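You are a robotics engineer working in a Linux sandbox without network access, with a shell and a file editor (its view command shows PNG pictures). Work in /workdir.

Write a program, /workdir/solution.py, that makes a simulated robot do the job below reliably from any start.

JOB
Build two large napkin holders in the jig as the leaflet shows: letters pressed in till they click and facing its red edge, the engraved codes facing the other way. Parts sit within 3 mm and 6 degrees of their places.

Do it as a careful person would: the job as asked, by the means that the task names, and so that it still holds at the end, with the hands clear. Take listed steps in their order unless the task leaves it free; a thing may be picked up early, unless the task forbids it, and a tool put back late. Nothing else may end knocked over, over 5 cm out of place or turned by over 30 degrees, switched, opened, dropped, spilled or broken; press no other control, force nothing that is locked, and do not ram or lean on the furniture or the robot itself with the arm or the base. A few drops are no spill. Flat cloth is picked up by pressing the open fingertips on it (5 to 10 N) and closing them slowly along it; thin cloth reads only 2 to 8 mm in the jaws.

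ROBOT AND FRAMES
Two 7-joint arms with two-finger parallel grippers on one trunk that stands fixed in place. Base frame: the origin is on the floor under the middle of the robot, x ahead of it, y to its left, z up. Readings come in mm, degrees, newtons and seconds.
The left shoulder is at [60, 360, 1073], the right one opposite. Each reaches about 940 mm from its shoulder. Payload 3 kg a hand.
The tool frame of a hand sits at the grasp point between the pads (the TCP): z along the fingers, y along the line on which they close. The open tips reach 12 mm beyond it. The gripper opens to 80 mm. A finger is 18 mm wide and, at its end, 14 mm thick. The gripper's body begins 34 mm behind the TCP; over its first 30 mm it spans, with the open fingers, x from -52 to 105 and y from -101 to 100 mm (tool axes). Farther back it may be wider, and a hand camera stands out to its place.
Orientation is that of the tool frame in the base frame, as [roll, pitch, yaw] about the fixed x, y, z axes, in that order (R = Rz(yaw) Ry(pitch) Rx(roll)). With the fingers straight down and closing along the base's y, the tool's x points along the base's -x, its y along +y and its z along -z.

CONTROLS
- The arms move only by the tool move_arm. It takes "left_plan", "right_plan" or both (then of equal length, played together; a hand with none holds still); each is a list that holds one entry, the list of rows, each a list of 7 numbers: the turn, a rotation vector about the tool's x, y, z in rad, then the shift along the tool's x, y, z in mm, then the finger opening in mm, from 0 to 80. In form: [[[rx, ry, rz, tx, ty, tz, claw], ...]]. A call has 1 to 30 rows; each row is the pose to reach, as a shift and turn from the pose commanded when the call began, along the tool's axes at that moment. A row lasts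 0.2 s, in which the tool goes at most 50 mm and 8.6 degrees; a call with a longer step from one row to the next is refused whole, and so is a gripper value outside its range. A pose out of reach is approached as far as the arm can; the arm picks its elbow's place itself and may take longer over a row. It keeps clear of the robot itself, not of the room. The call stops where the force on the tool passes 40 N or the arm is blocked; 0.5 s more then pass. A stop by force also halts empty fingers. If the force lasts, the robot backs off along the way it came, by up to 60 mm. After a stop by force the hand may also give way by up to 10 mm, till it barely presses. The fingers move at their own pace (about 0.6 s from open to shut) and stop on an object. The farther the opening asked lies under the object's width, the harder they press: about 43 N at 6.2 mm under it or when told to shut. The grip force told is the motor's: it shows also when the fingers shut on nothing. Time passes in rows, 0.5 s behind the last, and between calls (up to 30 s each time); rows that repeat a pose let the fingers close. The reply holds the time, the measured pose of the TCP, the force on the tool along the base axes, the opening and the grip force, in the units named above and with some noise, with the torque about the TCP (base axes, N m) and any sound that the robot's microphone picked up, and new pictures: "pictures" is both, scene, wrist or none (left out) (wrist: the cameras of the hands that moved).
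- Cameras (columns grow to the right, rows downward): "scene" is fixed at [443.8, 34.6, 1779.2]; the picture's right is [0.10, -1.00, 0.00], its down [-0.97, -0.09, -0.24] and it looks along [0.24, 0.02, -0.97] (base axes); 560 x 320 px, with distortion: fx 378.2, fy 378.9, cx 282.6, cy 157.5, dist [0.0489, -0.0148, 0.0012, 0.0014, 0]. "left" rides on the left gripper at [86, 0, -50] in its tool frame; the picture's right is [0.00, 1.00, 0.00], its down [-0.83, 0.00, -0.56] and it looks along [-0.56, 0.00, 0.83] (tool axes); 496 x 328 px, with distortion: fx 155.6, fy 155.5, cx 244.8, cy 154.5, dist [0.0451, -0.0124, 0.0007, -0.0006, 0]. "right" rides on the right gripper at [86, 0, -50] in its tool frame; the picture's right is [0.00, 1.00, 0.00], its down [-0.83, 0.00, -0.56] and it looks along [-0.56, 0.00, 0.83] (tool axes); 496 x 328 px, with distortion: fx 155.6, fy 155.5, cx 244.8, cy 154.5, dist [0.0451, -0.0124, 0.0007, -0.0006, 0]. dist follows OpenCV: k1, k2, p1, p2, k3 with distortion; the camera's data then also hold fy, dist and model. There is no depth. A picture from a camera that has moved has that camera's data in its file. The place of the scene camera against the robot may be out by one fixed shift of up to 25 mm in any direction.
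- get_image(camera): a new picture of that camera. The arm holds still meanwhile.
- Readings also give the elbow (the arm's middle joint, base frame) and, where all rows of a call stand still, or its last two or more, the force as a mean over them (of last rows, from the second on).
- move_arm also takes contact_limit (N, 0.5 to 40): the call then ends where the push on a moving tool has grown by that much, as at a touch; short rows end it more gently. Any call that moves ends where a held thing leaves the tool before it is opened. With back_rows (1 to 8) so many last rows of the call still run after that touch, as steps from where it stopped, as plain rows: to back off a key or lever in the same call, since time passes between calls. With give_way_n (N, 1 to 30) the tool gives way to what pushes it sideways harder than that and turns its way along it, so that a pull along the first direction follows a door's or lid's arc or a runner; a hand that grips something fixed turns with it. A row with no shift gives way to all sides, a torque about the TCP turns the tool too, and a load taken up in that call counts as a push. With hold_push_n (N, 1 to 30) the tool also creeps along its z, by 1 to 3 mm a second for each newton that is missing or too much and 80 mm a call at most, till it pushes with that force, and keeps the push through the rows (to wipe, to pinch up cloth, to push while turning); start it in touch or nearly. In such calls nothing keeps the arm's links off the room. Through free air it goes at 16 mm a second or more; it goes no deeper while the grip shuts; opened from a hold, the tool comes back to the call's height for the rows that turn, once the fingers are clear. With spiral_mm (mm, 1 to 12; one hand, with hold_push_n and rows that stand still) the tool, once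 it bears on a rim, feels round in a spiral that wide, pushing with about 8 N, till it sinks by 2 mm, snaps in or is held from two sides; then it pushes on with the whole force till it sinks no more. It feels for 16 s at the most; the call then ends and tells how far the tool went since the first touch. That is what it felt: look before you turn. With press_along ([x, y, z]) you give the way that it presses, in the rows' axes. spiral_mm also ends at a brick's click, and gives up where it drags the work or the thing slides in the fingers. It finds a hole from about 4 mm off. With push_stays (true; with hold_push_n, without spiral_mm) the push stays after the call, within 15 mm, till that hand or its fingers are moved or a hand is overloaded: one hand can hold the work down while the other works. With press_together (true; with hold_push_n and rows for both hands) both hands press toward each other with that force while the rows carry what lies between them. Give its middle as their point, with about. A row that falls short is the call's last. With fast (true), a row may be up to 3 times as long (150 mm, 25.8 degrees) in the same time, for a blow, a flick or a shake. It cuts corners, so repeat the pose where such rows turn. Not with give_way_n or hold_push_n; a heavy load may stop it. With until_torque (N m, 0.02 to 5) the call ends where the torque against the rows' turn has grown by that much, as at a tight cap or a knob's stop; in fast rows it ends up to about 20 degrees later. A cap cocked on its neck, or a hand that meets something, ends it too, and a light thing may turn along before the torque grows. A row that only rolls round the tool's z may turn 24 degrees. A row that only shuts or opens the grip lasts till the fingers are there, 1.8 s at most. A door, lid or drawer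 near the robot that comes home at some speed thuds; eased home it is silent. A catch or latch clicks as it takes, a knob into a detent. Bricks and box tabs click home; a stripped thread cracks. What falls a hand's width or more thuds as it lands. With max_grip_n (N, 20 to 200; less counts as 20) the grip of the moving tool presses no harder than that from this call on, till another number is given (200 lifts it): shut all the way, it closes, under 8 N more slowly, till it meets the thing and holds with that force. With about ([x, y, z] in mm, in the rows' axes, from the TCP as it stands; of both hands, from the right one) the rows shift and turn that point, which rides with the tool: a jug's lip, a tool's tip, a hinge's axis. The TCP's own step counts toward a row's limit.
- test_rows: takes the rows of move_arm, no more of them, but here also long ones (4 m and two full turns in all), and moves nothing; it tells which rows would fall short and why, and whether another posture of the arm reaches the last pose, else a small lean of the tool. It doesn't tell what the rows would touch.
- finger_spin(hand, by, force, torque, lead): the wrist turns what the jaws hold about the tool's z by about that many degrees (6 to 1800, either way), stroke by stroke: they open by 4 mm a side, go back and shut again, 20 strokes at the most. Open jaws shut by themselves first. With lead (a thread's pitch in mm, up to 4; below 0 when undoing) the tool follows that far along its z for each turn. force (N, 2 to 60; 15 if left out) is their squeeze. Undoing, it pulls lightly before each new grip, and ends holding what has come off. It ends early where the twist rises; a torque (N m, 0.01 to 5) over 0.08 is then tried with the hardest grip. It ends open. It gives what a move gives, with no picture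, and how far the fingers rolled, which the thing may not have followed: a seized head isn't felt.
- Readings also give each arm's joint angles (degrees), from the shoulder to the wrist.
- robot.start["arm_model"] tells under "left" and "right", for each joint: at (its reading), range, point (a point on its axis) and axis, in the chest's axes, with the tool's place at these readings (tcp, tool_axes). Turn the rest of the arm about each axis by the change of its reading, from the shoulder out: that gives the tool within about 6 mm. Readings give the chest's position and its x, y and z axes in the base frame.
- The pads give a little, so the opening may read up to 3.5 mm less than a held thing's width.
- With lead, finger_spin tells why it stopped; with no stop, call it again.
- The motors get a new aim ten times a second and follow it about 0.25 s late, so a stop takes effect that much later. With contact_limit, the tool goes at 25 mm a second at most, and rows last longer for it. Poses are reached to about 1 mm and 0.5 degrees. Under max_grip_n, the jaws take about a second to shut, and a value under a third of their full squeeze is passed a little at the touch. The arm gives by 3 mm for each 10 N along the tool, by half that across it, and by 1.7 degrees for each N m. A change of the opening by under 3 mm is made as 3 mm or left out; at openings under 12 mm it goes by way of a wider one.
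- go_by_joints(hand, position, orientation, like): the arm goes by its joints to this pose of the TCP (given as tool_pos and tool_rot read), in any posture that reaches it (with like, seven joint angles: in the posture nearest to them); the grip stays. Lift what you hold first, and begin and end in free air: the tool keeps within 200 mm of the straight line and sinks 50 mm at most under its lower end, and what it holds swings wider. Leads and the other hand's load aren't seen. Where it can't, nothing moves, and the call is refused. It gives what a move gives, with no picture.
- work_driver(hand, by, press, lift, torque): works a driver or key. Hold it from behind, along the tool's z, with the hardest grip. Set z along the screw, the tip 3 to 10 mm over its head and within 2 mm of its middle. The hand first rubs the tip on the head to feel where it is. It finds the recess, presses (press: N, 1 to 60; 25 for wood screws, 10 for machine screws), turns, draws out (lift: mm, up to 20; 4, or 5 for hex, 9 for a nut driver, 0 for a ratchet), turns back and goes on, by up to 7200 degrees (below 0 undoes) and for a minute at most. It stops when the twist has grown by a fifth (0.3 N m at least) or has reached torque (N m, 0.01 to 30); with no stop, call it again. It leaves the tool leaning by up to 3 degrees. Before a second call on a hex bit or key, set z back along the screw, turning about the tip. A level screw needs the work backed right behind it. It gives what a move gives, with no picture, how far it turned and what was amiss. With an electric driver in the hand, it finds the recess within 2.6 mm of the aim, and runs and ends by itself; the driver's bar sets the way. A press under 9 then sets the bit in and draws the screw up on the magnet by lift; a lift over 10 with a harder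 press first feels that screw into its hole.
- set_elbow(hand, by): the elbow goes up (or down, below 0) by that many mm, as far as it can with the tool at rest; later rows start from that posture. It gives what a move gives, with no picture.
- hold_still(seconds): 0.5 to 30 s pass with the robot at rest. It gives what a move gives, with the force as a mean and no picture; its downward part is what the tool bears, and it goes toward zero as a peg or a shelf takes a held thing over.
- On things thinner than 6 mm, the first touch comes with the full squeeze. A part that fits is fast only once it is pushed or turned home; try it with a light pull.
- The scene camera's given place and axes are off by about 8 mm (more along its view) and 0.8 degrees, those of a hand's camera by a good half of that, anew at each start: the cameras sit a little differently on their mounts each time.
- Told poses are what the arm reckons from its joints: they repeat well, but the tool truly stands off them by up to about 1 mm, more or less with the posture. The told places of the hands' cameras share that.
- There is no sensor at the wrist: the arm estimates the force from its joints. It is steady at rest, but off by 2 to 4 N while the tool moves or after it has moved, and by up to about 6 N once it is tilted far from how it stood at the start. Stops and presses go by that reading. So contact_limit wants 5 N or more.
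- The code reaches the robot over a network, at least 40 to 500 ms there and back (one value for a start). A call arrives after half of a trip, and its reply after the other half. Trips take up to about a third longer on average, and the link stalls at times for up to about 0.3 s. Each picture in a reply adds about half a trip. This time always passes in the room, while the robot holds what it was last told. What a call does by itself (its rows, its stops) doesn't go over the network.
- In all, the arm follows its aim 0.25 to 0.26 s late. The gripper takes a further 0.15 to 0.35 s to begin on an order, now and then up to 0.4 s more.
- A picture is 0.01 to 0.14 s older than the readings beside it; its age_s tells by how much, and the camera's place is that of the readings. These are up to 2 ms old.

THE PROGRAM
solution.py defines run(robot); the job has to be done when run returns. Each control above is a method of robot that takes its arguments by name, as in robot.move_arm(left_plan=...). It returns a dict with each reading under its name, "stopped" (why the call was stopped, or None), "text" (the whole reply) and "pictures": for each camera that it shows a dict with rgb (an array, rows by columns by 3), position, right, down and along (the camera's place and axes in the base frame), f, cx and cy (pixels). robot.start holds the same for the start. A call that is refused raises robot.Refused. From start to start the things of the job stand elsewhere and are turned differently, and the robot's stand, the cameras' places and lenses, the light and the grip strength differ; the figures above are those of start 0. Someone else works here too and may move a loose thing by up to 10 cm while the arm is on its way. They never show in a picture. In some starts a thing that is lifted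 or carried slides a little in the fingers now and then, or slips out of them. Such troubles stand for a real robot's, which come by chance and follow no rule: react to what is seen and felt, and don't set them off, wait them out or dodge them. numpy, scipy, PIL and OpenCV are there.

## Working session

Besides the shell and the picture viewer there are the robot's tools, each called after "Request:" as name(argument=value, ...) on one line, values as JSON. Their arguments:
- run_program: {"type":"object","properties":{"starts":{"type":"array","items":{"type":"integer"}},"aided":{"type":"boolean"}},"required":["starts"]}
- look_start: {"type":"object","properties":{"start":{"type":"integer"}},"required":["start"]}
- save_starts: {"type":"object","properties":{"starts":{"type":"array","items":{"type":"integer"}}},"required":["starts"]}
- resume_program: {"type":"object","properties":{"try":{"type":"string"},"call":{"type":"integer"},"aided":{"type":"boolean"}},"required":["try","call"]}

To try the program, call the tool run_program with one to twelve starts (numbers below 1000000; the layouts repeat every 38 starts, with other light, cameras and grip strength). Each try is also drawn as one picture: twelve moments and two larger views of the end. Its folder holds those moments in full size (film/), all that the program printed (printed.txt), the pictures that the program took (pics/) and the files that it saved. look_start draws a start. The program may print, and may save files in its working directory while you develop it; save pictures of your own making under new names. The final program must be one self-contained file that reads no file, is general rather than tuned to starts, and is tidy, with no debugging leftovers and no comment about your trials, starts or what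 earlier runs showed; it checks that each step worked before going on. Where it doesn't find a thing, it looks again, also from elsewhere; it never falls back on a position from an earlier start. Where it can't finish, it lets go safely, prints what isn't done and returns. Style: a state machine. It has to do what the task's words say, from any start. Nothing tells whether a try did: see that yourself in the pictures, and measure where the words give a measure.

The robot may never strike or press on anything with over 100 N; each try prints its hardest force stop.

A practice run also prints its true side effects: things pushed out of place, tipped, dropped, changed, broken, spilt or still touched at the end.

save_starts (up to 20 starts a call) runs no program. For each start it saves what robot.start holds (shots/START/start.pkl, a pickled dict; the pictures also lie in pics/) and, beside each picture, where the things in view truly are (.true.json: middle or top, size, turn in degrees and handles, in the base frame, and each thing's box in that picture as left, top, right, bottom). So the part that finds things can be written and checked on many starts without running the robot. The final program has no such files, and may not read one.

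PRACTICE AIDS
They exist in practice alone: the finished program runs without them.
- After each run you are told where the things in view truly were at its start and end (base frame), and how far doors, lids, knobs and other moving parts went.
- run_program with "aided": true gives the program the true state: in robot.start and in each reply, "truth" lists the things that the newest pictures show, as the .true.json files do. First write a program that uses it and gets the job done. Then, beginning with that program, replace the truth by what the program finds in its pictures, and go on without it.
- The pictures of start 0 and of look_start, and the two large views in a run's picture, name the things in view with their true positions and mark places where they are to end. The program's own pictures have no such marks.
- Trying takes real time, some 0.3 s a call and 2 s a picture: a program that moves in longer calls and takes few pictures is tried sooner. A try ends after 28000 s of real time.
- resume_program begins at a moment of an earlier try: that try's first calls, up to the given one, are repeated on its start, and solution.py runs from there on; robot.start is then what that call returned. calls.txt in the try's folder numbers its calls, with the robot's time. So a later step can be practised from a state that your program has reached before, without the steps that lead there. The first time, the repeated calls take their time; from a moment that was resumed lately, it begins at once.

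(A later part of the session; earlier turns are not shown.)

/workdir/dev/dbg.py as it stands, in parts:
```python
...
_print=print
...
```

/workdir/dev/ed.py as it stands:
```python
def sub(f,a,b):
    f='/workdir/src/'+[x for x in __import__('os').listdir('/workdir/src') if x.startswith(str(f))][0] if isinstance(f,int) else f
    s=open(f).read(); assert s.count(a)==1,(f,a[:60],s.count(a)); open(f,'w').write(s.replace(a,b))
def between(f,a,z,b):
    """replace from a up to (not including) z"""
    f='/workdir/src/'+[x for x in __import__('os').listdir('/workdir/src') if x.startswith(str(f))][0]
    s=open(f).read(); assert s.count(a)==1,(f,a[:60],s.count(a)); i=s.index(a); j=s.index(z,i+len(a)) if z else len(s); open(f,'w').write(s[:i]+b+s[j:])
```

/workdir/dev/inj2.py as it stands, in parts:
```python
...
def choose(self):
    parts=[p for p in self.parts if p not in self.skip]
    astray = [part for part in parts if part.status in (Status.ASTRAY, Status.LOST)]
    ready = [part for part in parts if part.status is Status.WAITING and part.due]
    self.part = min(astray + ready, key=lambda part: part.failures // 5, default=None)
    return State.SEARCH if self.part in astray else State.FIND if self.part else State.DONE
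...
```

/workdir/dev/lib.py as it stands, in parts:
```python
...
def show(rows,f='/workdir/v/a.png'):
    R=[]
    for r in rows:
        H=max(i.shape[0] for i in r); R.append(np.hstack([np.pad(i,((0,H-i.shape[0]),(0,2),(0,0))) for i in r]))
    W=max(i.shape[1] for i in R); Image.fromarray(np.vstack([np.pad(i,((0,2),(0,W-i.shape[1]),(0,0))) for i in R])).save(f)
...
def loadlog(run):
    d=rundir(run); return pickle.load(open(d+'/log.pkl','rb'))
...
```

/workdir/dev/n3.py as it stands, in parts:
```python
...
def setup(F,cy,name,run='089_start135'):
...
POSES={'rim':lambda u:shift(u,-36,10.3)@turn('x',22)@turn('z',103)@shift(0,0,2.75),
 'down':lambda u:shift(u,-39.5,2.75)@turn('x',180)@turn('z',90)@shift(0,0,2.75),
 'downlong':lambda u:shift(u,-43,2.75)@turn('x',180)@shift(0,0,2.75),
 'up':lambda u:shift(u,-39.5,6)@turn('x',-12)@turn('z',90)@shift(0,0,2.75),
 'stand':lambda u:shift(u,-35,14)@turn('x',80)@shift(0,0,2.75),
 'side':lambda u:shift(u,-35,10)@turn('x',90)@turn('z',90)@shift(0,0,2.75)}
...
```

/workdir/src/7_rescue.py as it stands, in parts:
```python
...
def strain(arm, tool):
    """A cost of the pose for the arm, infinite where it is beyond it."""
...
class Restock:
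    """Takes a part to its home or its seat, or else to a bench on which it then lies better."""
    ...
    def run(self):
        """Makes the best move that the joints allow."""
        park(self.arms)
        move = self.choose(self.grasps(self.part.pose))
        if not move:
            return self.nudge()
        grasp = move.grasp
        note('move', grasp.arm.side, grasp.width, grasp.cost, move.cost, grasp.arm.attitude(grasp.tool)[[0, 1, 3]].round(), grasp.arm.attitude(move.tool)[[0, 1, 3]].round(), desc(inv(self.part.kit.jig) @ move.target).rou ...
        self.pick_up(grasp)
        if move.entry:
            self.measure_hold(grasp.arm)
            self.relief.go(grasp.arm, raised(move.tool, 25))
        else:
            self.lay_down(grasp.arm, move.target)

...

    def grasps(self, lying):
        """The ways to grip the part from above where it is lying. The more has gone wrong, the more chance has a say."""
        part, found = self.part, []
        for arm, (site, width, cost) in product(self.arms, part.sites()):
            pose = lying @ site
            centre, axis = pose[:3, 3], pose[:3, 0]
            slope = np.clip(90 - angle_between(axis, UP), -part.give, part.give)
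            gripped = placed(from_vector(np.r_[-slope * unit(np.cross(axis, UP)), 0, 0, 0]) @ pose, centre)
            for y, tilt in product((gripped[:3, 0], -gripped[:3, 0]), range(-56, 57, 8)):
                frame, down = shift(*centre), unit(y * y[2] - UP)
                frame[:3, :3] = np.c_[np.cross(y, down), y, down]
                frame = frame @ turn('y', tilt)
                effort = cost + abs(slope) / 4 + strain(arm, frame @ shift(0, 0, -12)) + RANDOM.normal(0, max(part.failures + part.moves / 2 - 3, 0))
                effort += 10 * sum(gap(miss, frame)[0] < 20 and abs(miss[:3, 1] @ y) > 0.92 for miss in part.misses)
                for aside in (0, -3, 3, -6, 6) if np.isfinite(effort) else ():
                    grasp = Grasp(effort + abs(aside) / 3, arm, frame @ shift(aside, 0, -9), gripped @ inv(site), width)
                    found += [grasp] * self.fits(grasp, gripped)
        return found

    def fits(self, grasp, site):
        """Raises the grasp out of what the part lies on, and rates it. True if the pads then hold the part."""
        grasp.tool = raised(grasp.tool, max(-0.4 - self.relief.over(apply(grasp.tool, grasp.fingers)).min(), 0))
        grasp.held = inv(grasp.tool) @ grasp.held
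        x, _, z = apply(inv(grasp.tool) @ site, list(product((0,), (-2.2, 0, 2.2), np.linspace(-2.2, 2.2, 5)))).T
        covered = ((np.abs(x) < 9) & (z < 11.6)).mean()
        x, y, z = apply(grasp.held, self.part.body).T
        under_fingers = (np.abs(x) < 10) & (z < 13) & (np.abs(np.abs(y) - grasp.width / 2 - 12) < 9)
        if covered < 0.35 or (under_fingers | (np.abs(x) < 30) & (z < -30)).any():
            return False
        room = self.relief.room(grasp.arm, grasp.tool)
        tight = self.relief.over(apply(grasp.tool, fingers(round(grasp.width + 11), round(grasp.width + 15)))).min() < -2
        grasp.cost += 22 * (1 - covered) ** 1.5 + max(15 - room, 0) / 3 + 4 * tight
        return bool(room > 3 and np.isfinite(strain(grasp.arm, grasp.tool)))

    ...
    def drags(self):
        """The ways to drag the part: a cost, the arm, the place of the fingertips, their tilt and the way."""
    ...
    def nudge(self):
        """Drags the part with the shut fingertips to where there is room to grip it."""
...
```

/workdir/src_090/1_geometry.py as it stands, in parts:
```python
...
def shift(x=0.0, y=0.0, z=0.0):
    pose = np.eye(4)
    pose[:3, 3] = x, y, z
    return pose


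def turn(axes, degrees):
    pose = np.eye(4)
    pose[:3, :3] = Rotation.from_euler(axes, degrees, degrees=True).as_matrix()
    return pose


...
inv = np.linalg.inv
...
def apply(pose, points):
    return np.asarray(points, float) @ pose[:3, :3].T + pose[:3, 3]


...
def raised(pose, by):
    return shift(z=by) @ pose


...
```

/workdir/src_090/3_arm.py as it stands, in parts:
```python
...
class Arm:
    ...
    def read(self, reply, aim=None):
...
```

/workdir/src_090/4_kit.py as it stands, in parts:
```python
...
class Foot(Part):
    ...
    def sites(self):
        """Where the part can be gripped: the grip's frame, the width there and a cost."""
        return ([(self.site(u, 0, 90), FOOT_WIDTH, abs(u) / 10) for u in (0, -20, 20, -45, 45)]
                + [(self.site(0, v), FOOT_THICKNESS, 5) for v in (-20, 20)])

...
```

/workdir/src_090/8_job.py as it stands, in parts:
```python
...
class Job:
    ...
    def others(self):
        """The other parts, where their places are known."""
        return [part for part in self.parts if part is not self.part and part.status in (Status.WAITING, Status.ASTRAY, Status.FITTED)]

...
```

```bash
cd /workdir; grep -n "INJECT right last 8" -A45 runs/091_start39/notes.txt | grep -vE "above|beside|joints|unreached" | cut -c1-170 | head -24;  grep -n "INJECT right last 8" -A25 runs/091_start40/notes.txt | grep -vE "above|beside|joints|unreached" | cut -c1-170 | head -16; cat src/2_vision.py | sed -n 1,215p
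```

```text
329:[1092,142] INJECT right last 8 16.98
330-[1095,143] FELL [('eight', array([  2., -39.,  11.]), 94.0, 90), (' five', array([  0., -26.,  37.]), -90.0, 91), ('eight', array([-22., -26.,  37.]), -90.0, 91)]
331-[1096,143] FAILED INSTALL right last 8 dropped
332-[1096,143] == RECOVER:right_last_8 2005
333-[1101,143] end []
340-[1114,143] == SEARCH:right_last_8 2038
341-[1130,147] lead [236.  -7.  -2.] 0.34
342-[1149,150] examine right last 8 [179.89 202.48  -4.62 -88.3  -22.68  89.24] 0.03 1
343-[1149,150] lead [254. -28.  -2.] 0.31
344-[1164,153] examine right last 8 [220.81 183.85  -8.53 -44.88  21.01  38.29] 0.00 1
345-[1164,153] lead [236.  20.  -2.] 0.21
346-[1184,156] examine right last 8 [190.41 204.33  -5.87  78.11  11.15  99.9 ] 0.00 3
347-[1184,156] lead [158.   -19.   118.37] 0.15
348-[1198,159] examine right last 8 [101.95 196.01 116.86  77.71 -24.07   0.81] 0.00 3
351-[1278,175] lead [209. -10.  -2.] 0.33
352-[1295,178] examine right last 8 [191.71 200.04  -6.36 -57.82   6.49 -25.95] 0.00 1
353-[1295,178] lead [ 242. -100.   -2.] 0.21
354-[1314,181] examine right last 8  0 None
355-[1314,181] lead [302. -25.  -2.] 0.20
356-[1331,184] examine right last 8 [237.84 160.05  -2.52 -70.1   33.8   37.77] 0.01 3
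357-[1331,184] lead [197.  14.  -2.] 0.19
358-[1349,187] examine right last 8  0 None
359-[1349,187] FAILED SEARCH right last 8 it was not found
360-[1349,187] == RECOVER:right_last_8+ 2349
285:[1011,127] INJECT right last 8 19.16
286-[1014,128] FELL [('eight', array([  1., -41.,  11.]), 93.0, 90), (' five', array([ -0., -26.,  37.]), -90.0, 91), ('eight', array([-23., -26.,  37.]), -90.0, 91)]
287-[1015,128] FAILED INSTALL right last 8 dropped
288-[1015,128] == RECOVER:right_last_8 2269
289-[1020,128] end []
296-[1033,128] == SEARCH:right_last_8 2309
297-[1049,132] lead [ 32.   -34.    11.04] 0.35
298-[1064,135] examine right last 8 [ -26.99  166.56   -5.19   82.85  -35.8  -176.76] 0.03 3
299-[1064,135] lead [ 341.   -193.     11.54] 0.28
300-[1081,138] examine right last 8  0 None
301-[1081,138] lead [224.   2.  -2.] 0.26
302-[1100,141] examine right last 8 [196.08 220.95  -3.78 -74.34   2.47 -88.84] 0.00 3
303-[1100,141] lead [ 242. -100.   -2.] 0.23
304-[1119,144] examine right last 8  0 None
307-[1199,160] lead [308.   -91.    24.04] 0.30
308-[1212,163] examine right last 8 [ 236.     89.36   -1.16  -23.34   77.6  -113.73] 0.03 3


# ---------------------------------------------------------------- vision

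BARS = [cv2.line(np.zeros((17, 17), np.uint8), (8 - a, 8 - b), (8 + a, 8 + b), 1) for a, b in (
    (8, 0), (8, 3), (6, 6), (3, 8), (0, 8), (-3, 8), (-6, 6), (-8, 3))]


def camera_pose(picture):
    pose = shift(*picture['position'])
    pose[:3, :3] = Rotation.from_matrix(np.array([picture['right'], picture['down'], picture['along']], float).T).as_matrix()
    return pose


class View:
    """A picture from a hand, with its camera's told pose, which `mount` corrects in the camera's own axes.
    `white` is the colour that the table has for this camera, and `relief`, if given, is what may hide a part."""
    relief = None

    def __init__(self, picture, told, mount, white, tool, opening):
        self.told, self.mount, self.white, self.tool = told, mount, white, tool
        self.focal = np.array([picture['f'], picture.get('fy', picture['f'])])
        self.centre = np.array([picture['cx'], picture['cy']])
        self.dist = picture.get('dist', np.zeros(5))
        self.rgb = np.asarray(picture['rgb'], np.float32) / 255
        red, green, blue = np.moveaxis(self.rgb, 2, 0)
        self.light = (red + green) / 2
        self.wood = np.minimum(red, green) - 0.8 * blue
        self.tint = 0.3 * (np.minimum(red, green) - blue) / (green + 0.06)
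        self.red = red - np.maximum(green, blue)
        self.free = np.zeros(red.shape, np.uint8)
        self.free[2:-2, 2:-2] = 1
        self._mask_hand(opening)

    def _mask_hand(self, opening):
        def block(*sections):
            points = [(a * x, side * (opening / 2 + y), z) for x, ys, z in sections for y in ys for a in (-1, 1)]
            cv2.fillPoly(self.free, [cv2.convexHull(np.round(self.project(apply(self.tool, points))).astype(np.int32))], 0)

        for side in (-1, 1):
            block((9.5, (0, 14.5), 12), (9.5, (0, 14.5), -9))
            block((9.5, (7, 14.5), -9), (12, (12, 31), -36))
        self.free[int(self.project(apply(self.tool, (34, 0, -34)))[1]):] = 0

    @property
    def pose(self):
        return self.told @ self.mount

    def project(self, points, pose=None):
        """Pixels of points in the base frame; those out of sight land far outside the picture."""
        pose = self.pose if pose is None else pose
        q = (points - pose[:3, 3]) @ pose[:3, :3]
        depth = np.maximum(q[..., 2], 1.0)
        x, y = q[..., 0] / depth, q[..., 1] / depth
        k1, k2, p1, p2 = self.dist[:4]
        r = np.minimum(x * x + y * y, 4.0)
        radial = 1 + k1 * r + k2 * r * r
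        pixels = np.stack([x * radial + 2 * p1 * x * y + p2 * (r + 2 * x * x),
                           y * radial + p1 * (r + 2 * y * y) + 2 * p2 * x * y], -1) * self.focal + self.centre
        return np.where(((q[..., 2] > 1) & (r < 4))[..., None], pixels, -1e3)

    def sees(self, pixels):
        return map_coordinates(self.free, [pixels[..., 1], pixels[..., 0]], order=0) > 0

    def screened(self, points):
        """Which of the points lie behind something in the relief."""
        if not self.relief:
            return np.zeros(points.shape[:-1], bool)
        rays = points + np.multiply.outer(np.arange(4, 120, 3), unit(self.pose[:3, 3] - points))
        return self.relief.over(rays).min(0) < -1.5

    def silhouette(self, bodies):
        """The pixels in which these bodies, each given by points, may show."""
        mask = np.zeros_like(self.free)
        for points in bodies:
            pixels = np.round(self.project(points)).astype(np.int32)
            if (pixels[:, 0] > -900).any():
                cv2.fillPoly(mask, [cv2.convexHull(pixels[pixels[:, 0] > -900])], 1)
        return cv2.dilate(mask, np.ones((7, 7)))

    def sample(self, image, points):
        """An image's values at rows of points in the base frame."""
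        return cv2.remap(image, self.project(points).astype(np.float32), None, cv2.INTER_LINEAR)

    def hues(self):
        """For each pixel how far it is from the table's white toward red and toward yellow, and how bright it is."""
        red, green, blue = np.moveaxis(cv2.GaussianBlur(self.rgb, (0, 0), 0.6) / self.white + 0.01, 2, 0)
        return np.log(red / green), np.log(green / blue), green

    def balanced(self):
        """The view, with a measure of wood that leaves the bright table dark."""
        red, green, blue = np.moveaxis(self.rgb / self.white * self.white.mean(), 2, 0)
        self.wood = np.maximum(np.minimum(red, green) - 0.9 * blue, 0.03)
        return self

    def flatten(self, channel, plane, half, scale):
        """A channel as it lies on a plane, v upward, and where it is seen."""
        n = np.round(np.array(half) * scale).astype(int)
        u, v = np.meshgrid(np.arange(-n[0], n[0] + 1) / scale, np.arange(n[1], -n[1] - 1, -1) / scale)
        points = apply(plane, np.dstack([u, v, 0 * u]))
        return self.sample(channel, points), self.sample(self.free, points) > 0

    def search(self, shape, plane, reach, angles=(0,), scale=1.0):
        """Matches of a shape on a plane, within reach of its origin: (score, pose), best first."""
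        image, seen = self.flatten(getattr(self, shape.channel), plane, [reach + np.hypot(*shape.half) + shape.margin + 2] * 2, scale)
        seen = seen.astype(np.float32)
        image = image * seen
        middle = np.array(image.shape) // 2
        n = int(reach * scale)
        window = np.s_[middle[0] - n:middle[0] + n + 1, middle[1] - n:middle[1] + n + 1]
        scores = []
        for angle in angles:
            face, mask = shape.template(scale, angle)
            face = cv2.GaussianBlur(face, (0, 0), 0.7) * mask
            count, t, tt, i, ii, it = (cv2.filter2D(a, -1, b)[window].astype(float) for a, b in (
                (seen, mask), (seen, face), (seen, face * face), (image, mask), (image * image, mask), (image, face)))
            count = np.maximum(count, 1)
            spread = np.maximum(tt - t * t / count, 0.02 * count) * (np.maximum(ii - i * i / count, 0) + 0.01 ** 2 * count)
            scores.append((it - t * i / count) / np.sqrt(spread) * np.minimum(1, count / mask.sum() / 0.8))
        best, which = np.max(scores, 0), np.argmax(scores, 0)
        matches = []
        for _ in range(4):
            row, column = np.unravel_index(best.argmax(), best.shape)
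            matches.append((best[row, column], plane @ shift((column - n) / scale, (n - row) / scale) @ turn('z', angles[which[row, column]])))
            cv2.circle(best, (int(column), int(row)), int(shape.half.min() * scale), -1.0, -1)
        return matches

    def facing(self, shape, pose):
        """How squarely the camera sees the shape's face, or below zero its back."""
        return unit(apply(inv(pose), self.pose[:3, 3]) + (0, 0, shape.thickness / 2))[2]

    def edges(self, shape, pose, reach, chosen):
        """Where the outline's points are seen: (points, pixels, normals, weights) and how many were sought."""
        behind = self.facing(shape, pose) < 0
        points = shape.points[chosen] - (0, 0, shape.thickness * behind)
        pixels = self.project(apply(pose, points))
        along = self.project(apply(pose, points + 0.5 * shape.tangents[chosen])) - pixels
        along /= np.linalg.norm(along, axis=1, keepdims=True) + 1e-9
        normals = np.c_[along[:, 1], -along[:, 0]] * (-1 if behind else 1)
        offsets = np.arange(-reach - 1.5, reach + 1.51, 0.25)
        rays = pixels[:, None] + offsets[None, :, None] * normals[:, None]
        visible = self.sees(pixels) & self.sees(pixels - 2 * normals) & self.sees(pixels + normals) & ~self.screened(apply(pose, points))
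        if shape.bright_walls:
            visible &= np.cross(shape.tangents[chosen], apply(inv(pose), self.pose[:3, 3]) - points)[:, 2] < 5
        image = getattr(self, shape.channel)
        profile = np.mean([map_coordinates(image, np.moveaxis((rays + d * along[:, None])[..., ::-1], 2, 0), order=1, mode='nearest')
                           for d in (-0.7, 0, 0.7)], 0)
        fall = -4 * gaussian_filter1d(profile, 2.2, axis=1, order=1, mode='nearest')
        peak = 6 + (fall * np.exp(-0.5 * (offsets / (1.2 * reach)) ** 2))[:, 6:-6].argmax(1)
        rows = np.arange(len(points))
        for _ in range(2):
            peak += np.sign(fall[rows, peak + 1] - fall[rows, peak - 1]).astype(int) * (
                np.maximum(fall[rows, peak + 1], fall[rows, peak - 1]) > fall[rows, peak])
        a, b, c = (fall[rows, peak + k] for k in (-1, 0, 1))
        offset = offsets[peak] + 0.125 * (c - a) / np.maximum(2 * b - a - c, 1e-6)
        strong = max(np.percentile(b[visible], 75), 0.012) if visible.any() else 1.0
        found = visible & (b >= np.maximum(a, c)) & (b > max(0.012, 0.25 * strong))
        seen = pixels + offset[:, None] * normals
        return (points[found], seen[found], normals[found], np.minimum(b[found] / strong, 1)), visible.sum()

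    def spots(self, points, pose, reach):
        """Where dark holes are seen, in the form of `edges`, as two marks each."""
        found, seen = [], []
        for point, pixel in zip(points, self.project(apply(pose, points))):
            radius = 1.6 * self.focal[0] / np.linalg.norm(apply(pose, point) - self.pose[:3, 3])
            n = int(reach + radius + 5)
            if not self.sees(pixel + np.array(box(0, 0, 2 * radius + 5, 2 * radius + 5))).all():
                continue
            corner = np.round(pixel) - n
            patch = cv2.getRectSubPix(self.light, (2 * n + 1, 2 * n + 1), tuple(np.round(pixel)))
            dark = 1 - patch / np.maximum(cv2.morphologyEx(cv2.GaussianBlur(patch, (0, 0), 0.7), cv2.MORPH_CLOSE, np.ones((int(radius + 3) * 2 + 1,) * 2)), 0.02)
            grid = np.dstack(np.meshgrid(np.arange(2 * n + 1), np.arange(2 * n + 1)))
            smooth = cv2.GaussianBlur(dark, (0, 0), 0.5 * radius)
            at = grid.reshape(-1, 2)[(smooth * (np.linalg.norm(grid - n, axis=2) <= reach + 1)).argmax()]
            depth = dark[at[1], at[0]]
            if depth < 0.2:
                continue
            for _ in range(3):
                weight = np.clip(dark - 0.4 * depth, 0, None) * (np.linalg.norm(grid - at, axis=2) < radius + 2)
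                at = (weight[..., None] * grid).sum((0, 1)) / weight.sum()
            found += [point] * 2
            seen += [corner + at] * 2
        return (np.reshape(found, (-1, 3)), np.reshape(seen, (-1, 2)), np.tile(np.eye(2), (len(found) // 2, 1)), np.full(len(found), 6.0))

    def match_holes(self, holes, guess, reach, spread):
        """The pose near the guess at which a pattern of holes falls on dark dots."""
        scale, half = 2.0, np.abs(holes[:, :2]).max(0) + reach + 8
        image, seen = self.flatten(self.light, guess, half, scale)
        around = cv2.morphologyEx(cv2.GaussianBlur(image, (0, 0), 1.0), cv2.MORPH_CLOSE, np.ones((17, 17)))
        dark = cv2.GaussianBlur(1 - image / np.maximum(around, 0.02), (0, 0), 1.6)
        dark -= np.max([cv2.morphologyEx(dark, cv2.MORPH_OPEN, bar) for bar in BARS], 0)
        dark *= cv2.erode(seen.astype(np.uint8), np.ones((9, 9)))
        rows, columns = np.nonzero((dark == cv2.dilate(dark, np.ones((9, 9)))) & (dark > 0.08))
        if len(rows) < 3:
            return guess
        dots = np.c_[columns - image.shape[1] // 2, image.shape[0] // 2 - rows, 0 * rows] / scale
        worth = np.minimum(dark[rows, columns] / 0.25, 1)

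        def merit(pose):
            return (worth * np.exp(-(cdist(apply(pose, holes), dots) / 3) ** 2)).max(1).sum()

        turned = [turn('z', angle) for angle in np.arange(-12, 13, 3)]
        tries = [shift(*(dot - hole)) @ pose for pose in turned for hole in apply(pose, holes) for dot in dots
                 if np.linalg.norm(dot - hole) <= reach]
        if not tries:
            return guess
        distances = cdist(apply(max(tries, key=merit), holes), dots)
        paired = distances.min(1) < 5
        pixels = self.project(apply(guess, dots[distances.argmin(1)[paired]]))
        x = np.zeros(6)
        for tolerance in (50.0, 2.0):
            x = solve(lambda x: (pixels - self.project(apply(guess @ from_vector(x), holes[paired]))).ravel(), np.ones(pixels.size), x, spread, tolerance)
        return guess @ from_vector(x)

    def misses(self, marks, pose, camera=None):
```

```bash
cd /workdir; sed -n 215,282p src/2_vision.py; sed -n 258,270p src/7_rescue.py; cat > dev/n4.py <<'E'
exec(open('/workdir/dev/lib.py').read())
rows=[];r=[]
for run,i in (('091_start39',143),('091_start39',144),('091_start39',146),('091_start40',128),('091_start40',133),('091_start40',134)):
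    L=loadlog(run); im=L[i]['cam']['rgb']; r.append(np.clip(im*1.3,0,255).astype(np.uint8))
    if len(r)==3: rows.append(r); r=[]
show(rows)
E
python3 dev/n4.py
```

```text
    def misses(self, marks, pose, camera=None):
        points, pixels, normals, _ = marks
        return ((pixels - self.project(apply(pose, points), camera)) * normals).sum(1)


def solve(misses, weights, start, spread, scale):
    """Robust least squares. `spread` is how far each unknown may be expected to lie from zero."""
    x, spread = np.array(start, float), np.asarray(spread, float)
    for _ in range(4):
        r = misses(x)
        slopes = np.array([(misses(x + step) - r) * 100 for step in np.eye(len(x)) / 100]).T
        w = weights / (1 + (r / scale) ** 2) ** 2 / 0.3 ** 2
        x -= np.linalg.solve(slopes.T @ (w[:, None] * slopes) + np.diag(spread ** -2), slopes.T @ (w * r) + x / spread ** 2)
    return x


FLAT = (0.02, 0.02, 10, 10, 10, 0.02)           # spreads: turns about and shifts along u, v, w
LYING = (0.15, 0.15, 10, 10, 10, 0.5)
FREE = (3, 3, 10, 10, 10, 4)


class Fit:
    """The pose of a shape from its edges and holes in views, and the share of them that agree."""

    def __init__(self, shape, views, guess, spread=LYING, reach=4.0, where=None, holes=None):
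        chosen = np.ones(len(shape.points), bool) if where is None else where(shape.points, shape.tangents)
        holes = shape.holes if holes is None else np.reshape(holes, (-1, 3))
        x = np.zeros(7)
        for r in [r for r in (10.0, 6.0, 4.0, 2.5) if r <= reach] + [1.5, 1.5]:
            pose = guess @ from_vector(x)
            edges, sought = zip(*(view.edges(shape, pose, r, chosen) for view in views))
            spots = [view.spots(holes[:len(holes) * (r <= 4)] - (0, 0, shape.thickness * (view.facing(shape, pose) < 0)), pose, r) for view in views]
            self.marks = [tuple(np.concatenate(pair) for pair in zip(e, s)) for e, s in zip(edges, spots)]
            is_edge = np.concatenate([np.r_[np.ones(len(e[0])), np.zeros(len(s[0]))] for e, s in zip(edges, spots)])

            def misses(x):
                pose = guess @ from_vector(x)
                return np.concatenate([view.misses(m, pose) for view, m in zip(views, self.marks)]) - x[6] * is_edge

            x = solve(misses, np.concatenate([m[3] for m in self.marks]), x, (*spread, 0.15), 0.5 * r)
        self.pose, self.bloom = guess @ from_vector(x), x[6]
        good = np.abs(misses(x)) < 0.7
        self.share = (good * is_edge).sum() / max(sum(sought), 0.3 * chosen.sum() * len(views), 1)
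        self.holes = int((good * (1 - is_edge)).sum()) // 2
        self.scatter = np.median(np.abs(misses(x))) if len(good) else np.inf


def calibrate(sightings, height=None):
    """The mount that makes views agree, the things' poses and the scatter in pixels that is left.

    `sightings` holds (shape, view, fit) of things that lie flat and still, at that height if it is
    known. Each view may also be a little off by itself, as the arm's told poses are.
    """
    poses = {shape: at_height(levelled(fit.pose), height or fit.pose[2, 3]) for shape, _, fit in sightings}
    views = list(dict.fromkeys(view for _, view, _ in sightings))

    def misses(x):
        mount, *errors = [from_vector(vector) for vector in x[1:].reshape(-1, 6)]
        things = {shape: pose @ error for (shape, pose), error in zip(poses.items(), errors)}
        cameras = {view: view.told @ error @ mount for view, error in zip(views, errors[len(poses):])}
        return np.concatenate([view.misses(fit.marks[0], things[shape], cameras[view]) for shape, view, fit in sightings]) - x[0]

    spread = (0.5,) + (0.4, 0.4, 0.4, 4, 4, 4) + (0.1, 0.1, 10, 10, 10, 0.1 if height else 10) * len(poses) + (0.07, 0.07, 0.07, 0.35, 0.35, 0.35) * len(views)
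    x = np.zeros(len(spread))
    for scale in (20.0, 0.7):
        x = solve(misses, 0.2 * np.concatenate([fit.marks[0][3] for *_, fit in sightings]), x, spread, scale)
    mount, *errors = [from_vector(vector) for vector in x[1:].reshape(-1, 6)]
    return mount, {shape: pose @ error for (shape, pose), error in zip(poses.items(), errors)}, np.median(np.abs(misses(x)))
        return best > 0.57

    def identify(self, views, point):
        """The best fit of the part near the point, either way round, and how well its edges and colours agree."""
        part, shape, maps = self.part, self.part.shape, [self.evidence(view) for view in views]

        def fitted(pose):
            facing = [view for view in views if abs(view.facing(shape, pose)) > 0.3] or views
            fit = Fit(shape, facing, pose, (8, 8, 8, 3, 3, 3))
            if len(facing) == 1:            # one view tells little of the distance
                ray = unit((pose - facing[0].pose)[:3, 3])
                fit.pose = shift(*ray * ((pose - fit.pose)[:3, 3] @ ray)) @ fit.pose
            return fit
```

View /workdir/v/a.png

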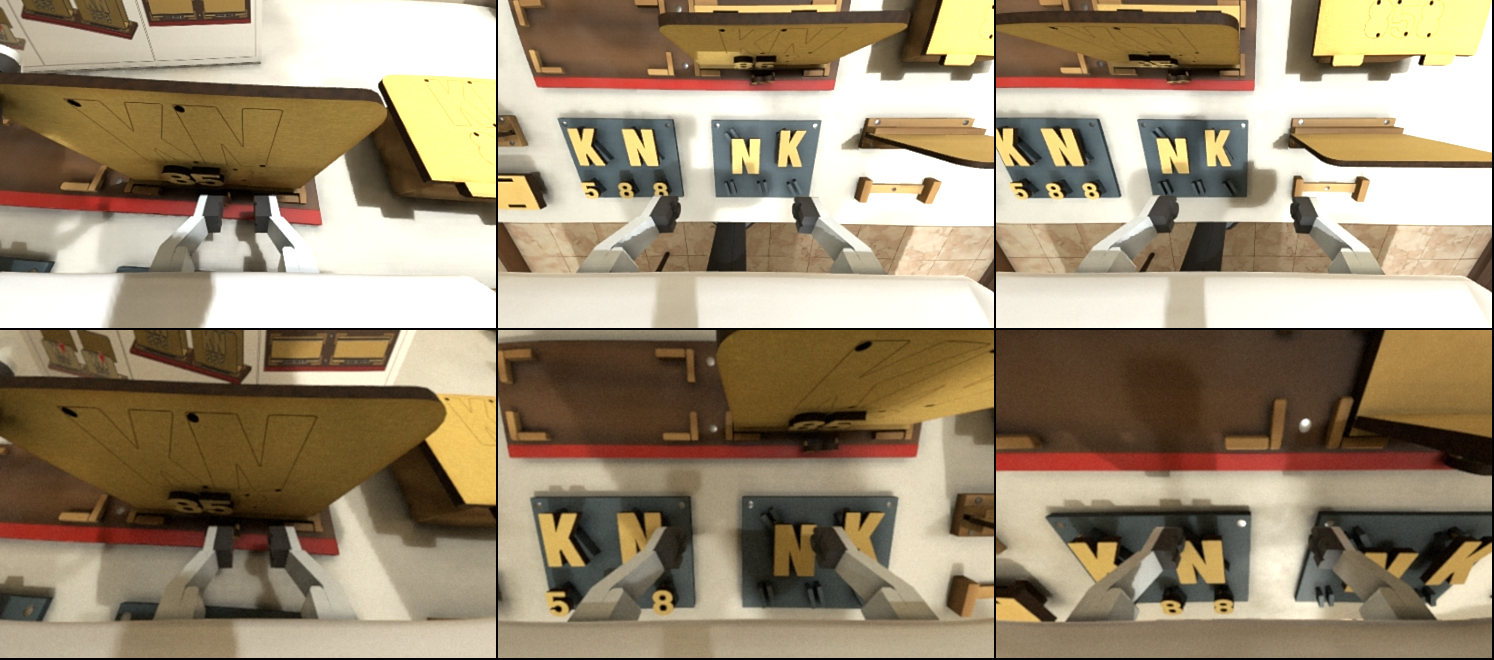

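```bash
cd /workdir; for s in 42 45; do grep -E -B7 -A4 "force on|blocked|40 N" runs/091_start$s/notes.txt | cut -c1-210 | head -24; echo; done; grep -B6 -A1 "get to its pose" runs/091_start42/notes.txt | cut -c1-200; grep -A22 "INJECT left first 8" runs/091_start47/notes.txt | grep -E "nudge|examine|touch" | cut -c1-150;  grep -E "nudge|examine|touch" runs/091_start47/notes.txt | sed -n 3,22p | cut -c1-150
```

```text
[1076,139] joints left [  33.   -1.  -17.  129.   -0.   52. -119.] 4.0
[1079,139] joints right [  18.   -1.   -3.  129.   -0.   52. -119.] 0.9
[1098,142] examine left last 8 [-38.06 125.86 -20.48 179.81   0.41 170.62] 1.09 3
[1098,142] == RESTOCK:left_last_8+ 1937
[1101,142] joints left [  22.   -1.   -6.  129.    0.   52. -119.] 1.7
[1103,142] move left 20.21 10.76 129.06 [ -3. -16. 171.] [  0.  -0. 135.] [-219. -224.   -4. -164.   -0.  135.] False
[1110,142] above [ 0.09 -0.   -0.02 -0.18  0.05  0.12]
[1111,142]   ! move_arm stopped in row 5 (left hand): the force on the tool passed its limit at 40 N (the readings are from after the stop); the commanded pose is now the measured one
[1111,142] beside [-0.19 -0.28  0.43] [-0.6  2.8  0.6]
[1112,142] seize left last 8 18.80 20.21
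[1117,143] in hand [ 0.29  0.3   3.04 -0.48  1.37  0.1 ] 0.59
[1119,143] laid -0.33 [-1.1  4.7  2.3]

[304,52] == SEARCH:left_first_8 559
[320,56] lead [-124.  -73.   -2.] 1.40
[334,59] examine left first 8 [ -22.07  121.5   -20.56 -179.62    0.2   138.15] 1.15 3
[334,59] == RESTOCK:left_first_8 598
[337,59] joints left [  32.   -1.  -17.  129.   -0.   52. -119.] 4.6
[339,59] move left 26.62 12.62 130.52 [  1. -16. 183.] [  0.  -0. 135.] [-219. -224.   -4. -168.   12.   91.] False
[347,59] above [ 0.02  0.    0.05  0.05 -0.41  0.18]
[348,59]   ! move_arm stopped in row 5 (left hand): the force on the tool passed its limit at 40 N (the readings are from after the stop); the commanded pose is now the measured one
[348,59] beside [ 0.02 -0.31  0.22] [-0.5  1.2  2.5]
[349,59] seize left first 8 25.20 26.62
[354,60] in hand [-0.19  0.13 -0.52 -0.77 -0.3  -0.4 ] 0.81
[355,60]   ! move_arm stopped in row 13 (left hand): the held thing left the tool; the commanded pose is now the measured one

[1159,146] beside [0.04 0.27 0.58] [0.2 1.3 3.3]
[1160,146] seize left last 8 18.80 24.93
[1167,147] in hand [  0.19   0.16 -26.53   2.05   2.84  -0.58] 0.79
[1169,147] off [-0.98 -0.41 -0.88  5.08 -3.52 -2.56]
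[1170,147] off [-0.94 -0.6  -0.95  4.84 -3.55 -2.52]
[1170,147] MOVE FAILED target [ 628.33  221.17  765.27 -136.52  -54.31  -25.  ] at [ 628.1  222.2  771.7 -139.   -54.5  -23.1] q [  44.3   63.7    3.    71.8 -129.9   27.6  -14.1]
[1170,147] FAILED RESTOCK left last 8 the right arm did not get to its pose
[1170,147] == RECOVER:left_last_8+ 2099
[350,59] examine left first 8 [-34.11 149.2   -4.53 -15.27  -3.09 167.14] 1.05 3
[355,59] nudge right [  0. -28. 180.] [-13. -22.   0.] 13.33
[362,59] touch -1.33 [-1.5  0.3  5.1]
[363,59] touch -1.44 [-2.3 -0.9  8.9]
[111,29] examine left N [-9.24 11.88  0.18  0.03 -0.26  0.14] 1.09 3
[158,33] examine left N [-0.86  0.49  0.35 -0.   -0.02 -0.28] 1.09 3
[258,47] touch -0.16 [-1.7  0.6  4.7]
[350,59] examine left first 8 [-34.11 149.2   -4.53 -15.27  -3.09 167.14] 1.05 3
[355,59] nudge right [  0. -28. 180.] [-13. -22.   0.] 13.33
[362,59] touch -1.33 [-1.5  0.3  5.1]
[363,59] touch -1.44 [-2.3 -0.9  8.9]
[390,62] examine left first 8 [-33.53 145.67  -5.1  -19.13  -4.17 168.55] 1.10 3
[395,62] nudge right [  0. -28. 180.] [-23. -39.   0.] 10.81
[402,62] touch -1.46 [-1.8 -0.6  3.7]
[403,62] touch -1.56 [-2.6 -1.7  7.8]
[432,65] examine left first 8 [-24.72 140.35   4.37  -3.31  62.1   -8.13] 0.25 3
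[448,68] examine left first 8 [-30.96 143.71  -5.86 -24.12  -5.61 166.54] 1.08 6
[453,68] nudge right [  0. -28. 180.] [-24.  -6.   0.] 10.07
[460,68] touch -0.38 [-2.8 -1.4  3.9]
[489,71] examine left first 8 [-30.3  143.32  -6.2  -23.05  -5.44 165.74] 1.11 3
[494,71] nudge right [  0. -24. 180.] [-21. -14.   0.] 8.61
[501,71] touch 0.05 [-4.  -1.8  7.3]
[530,74] examine left first 8 [-29.55 142.59  -6.15 -22.24  -6.75 165.11] 1.12 3
[582,78] examine left first 8 [ 0.04  2.81  0.17  0.34 -0.04 -0.3 ] 1.18 3
```

```bash
cd /workdir; python3 - <<'E'
exec(open('/workdir/dev/ed.py').read())
sub(7,"""        move = self.choose(self.grasps(self.part.pose))
        if not move:
            return self.nudge()
""","""        move = self.choose(self.grasps(self.part.pose)) or self.choose(self.high_grasps())
        if not move:
            return self.nudge()
""")
sub(7,"""    def grasps(self, lying):
        \"\"\"The ways to grip the part from above where it is lying. The more has gone wrong, the more chance has a say.\"\"\"
        part, found = self.part, []
        for arm, (site, width, cost) in product(self.arms, part.sites()):
            pose = lying @ site
""","""    def grasps(self, lying, higher=0.0, tilts=range(-56, 57, 8)):
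        \"\"\"The ways to grip the part from above where it is lying. The more has gone wrong, the more chance has a say.\"\"\"
        part, found = self.part, []
        for arm, (site, width, cost) in product(self.arms, part.sites()):
            site = inv(lying) @ raised(lying @ site, higher)
            pose = lying @ site
""")
sub(7,"for y, tilt in product((gripped[:3, 0], -gripped[:3, 0]), range(-56, 57, 8)):","for y, tilt in product((gripped[:3, 0], -gripped[:3, 0]), tilts):")
sub(7,"effort = cost + abs(slope) / 4 + strain(","effort = cost + higher + abs(slope) / 4 + strain(")
sub(7,"""    def fits(self, grasp, site):""","""    def high_grasps(self):
        \"\"\"More ways to grip the part: above its middle, if it stands on its edge.\"\"\"
        pose = self.part.pose
        shares = (0, 0.12, 0.24) if abs(pose[2, 2]) < 0.6 else (0,)
        return [grasp for share in shares for grasp in self.grasps(pose, share * np.ptp(apply(pose, self.part.body)[:, 2]), range(-58, 59, 4))]

    def fits(self, grasp, site):""")
E
cat > dev/n5.py <<'E'
exec(open('/workdir/dev/n3.py').read().split("if __name__")[0])
P={}
for v in (-35,-37,-39,-41):
    P[f'side{v}']=lambda u,v=v:shift(u,v,10.2)@turn('x',90)@turn('z',90)@shift(0,0,2.75)
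for v in (-35,-39):
    P[f'stand{v}']=lambda u,v=v:shift(u,v,14)@turn('x',90)@shift(0,0,2.75)
P['down']=POSES['down']
for F,cy in eval(sys.argv[1]):
    for name,u in (('INSTALL:right_first_8',52),('INSTALL:right_last_8',96)):
        job=setup(F,cy,name); part=job.part; out=[]
        for k,f in P.items():
            part.pose=job.kits[1].jig@f(u); r=Restock(part,job.kits,job.others()); G=r.grasps(part.pose); H=G or r.high_grasps()
            d=[] if H else r.drags(); out.append(f'{k}: g{len(G)}' if G else f'{k}: h{len(H)}' if H else f'{k}: d{len(d)}'+(f'({d[0][0]:.0f},{d[0][1].side[0]},t{d[0][3]})' if d else ''))
        _print(F,cy,name[8:],*out,flush=True)
E
export OMP_NUM_THREADS=1; python3 dev/n5.py "[(555,-45)]" & python3 dev/n5.py "[(655,55)]"; wait
```

```text
655 55 right_first_8 side-35: h6 side-37: h12 side-39: h26 side-41: h10 stand-35: h54 stand-39: g10 down: d21(10,l,t40)
555 -45 right_first_8 side-35: h6 side-37: h10 side-39: h20 side-41: h9 stand-35: h43 stand-39: g9 down: d21(9,l,t40)
655 55 right_last_8 side-35: d0 side-37: d0 side-39: d0 side-41: d0 stand-35: d0 stand-39: h8 down: d0
555 -45 right_last_8 side-35: d0 side-37: d0 side-39: d0 side-41: d0 stand-35: d0 stand-39: h7 down: d0
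```

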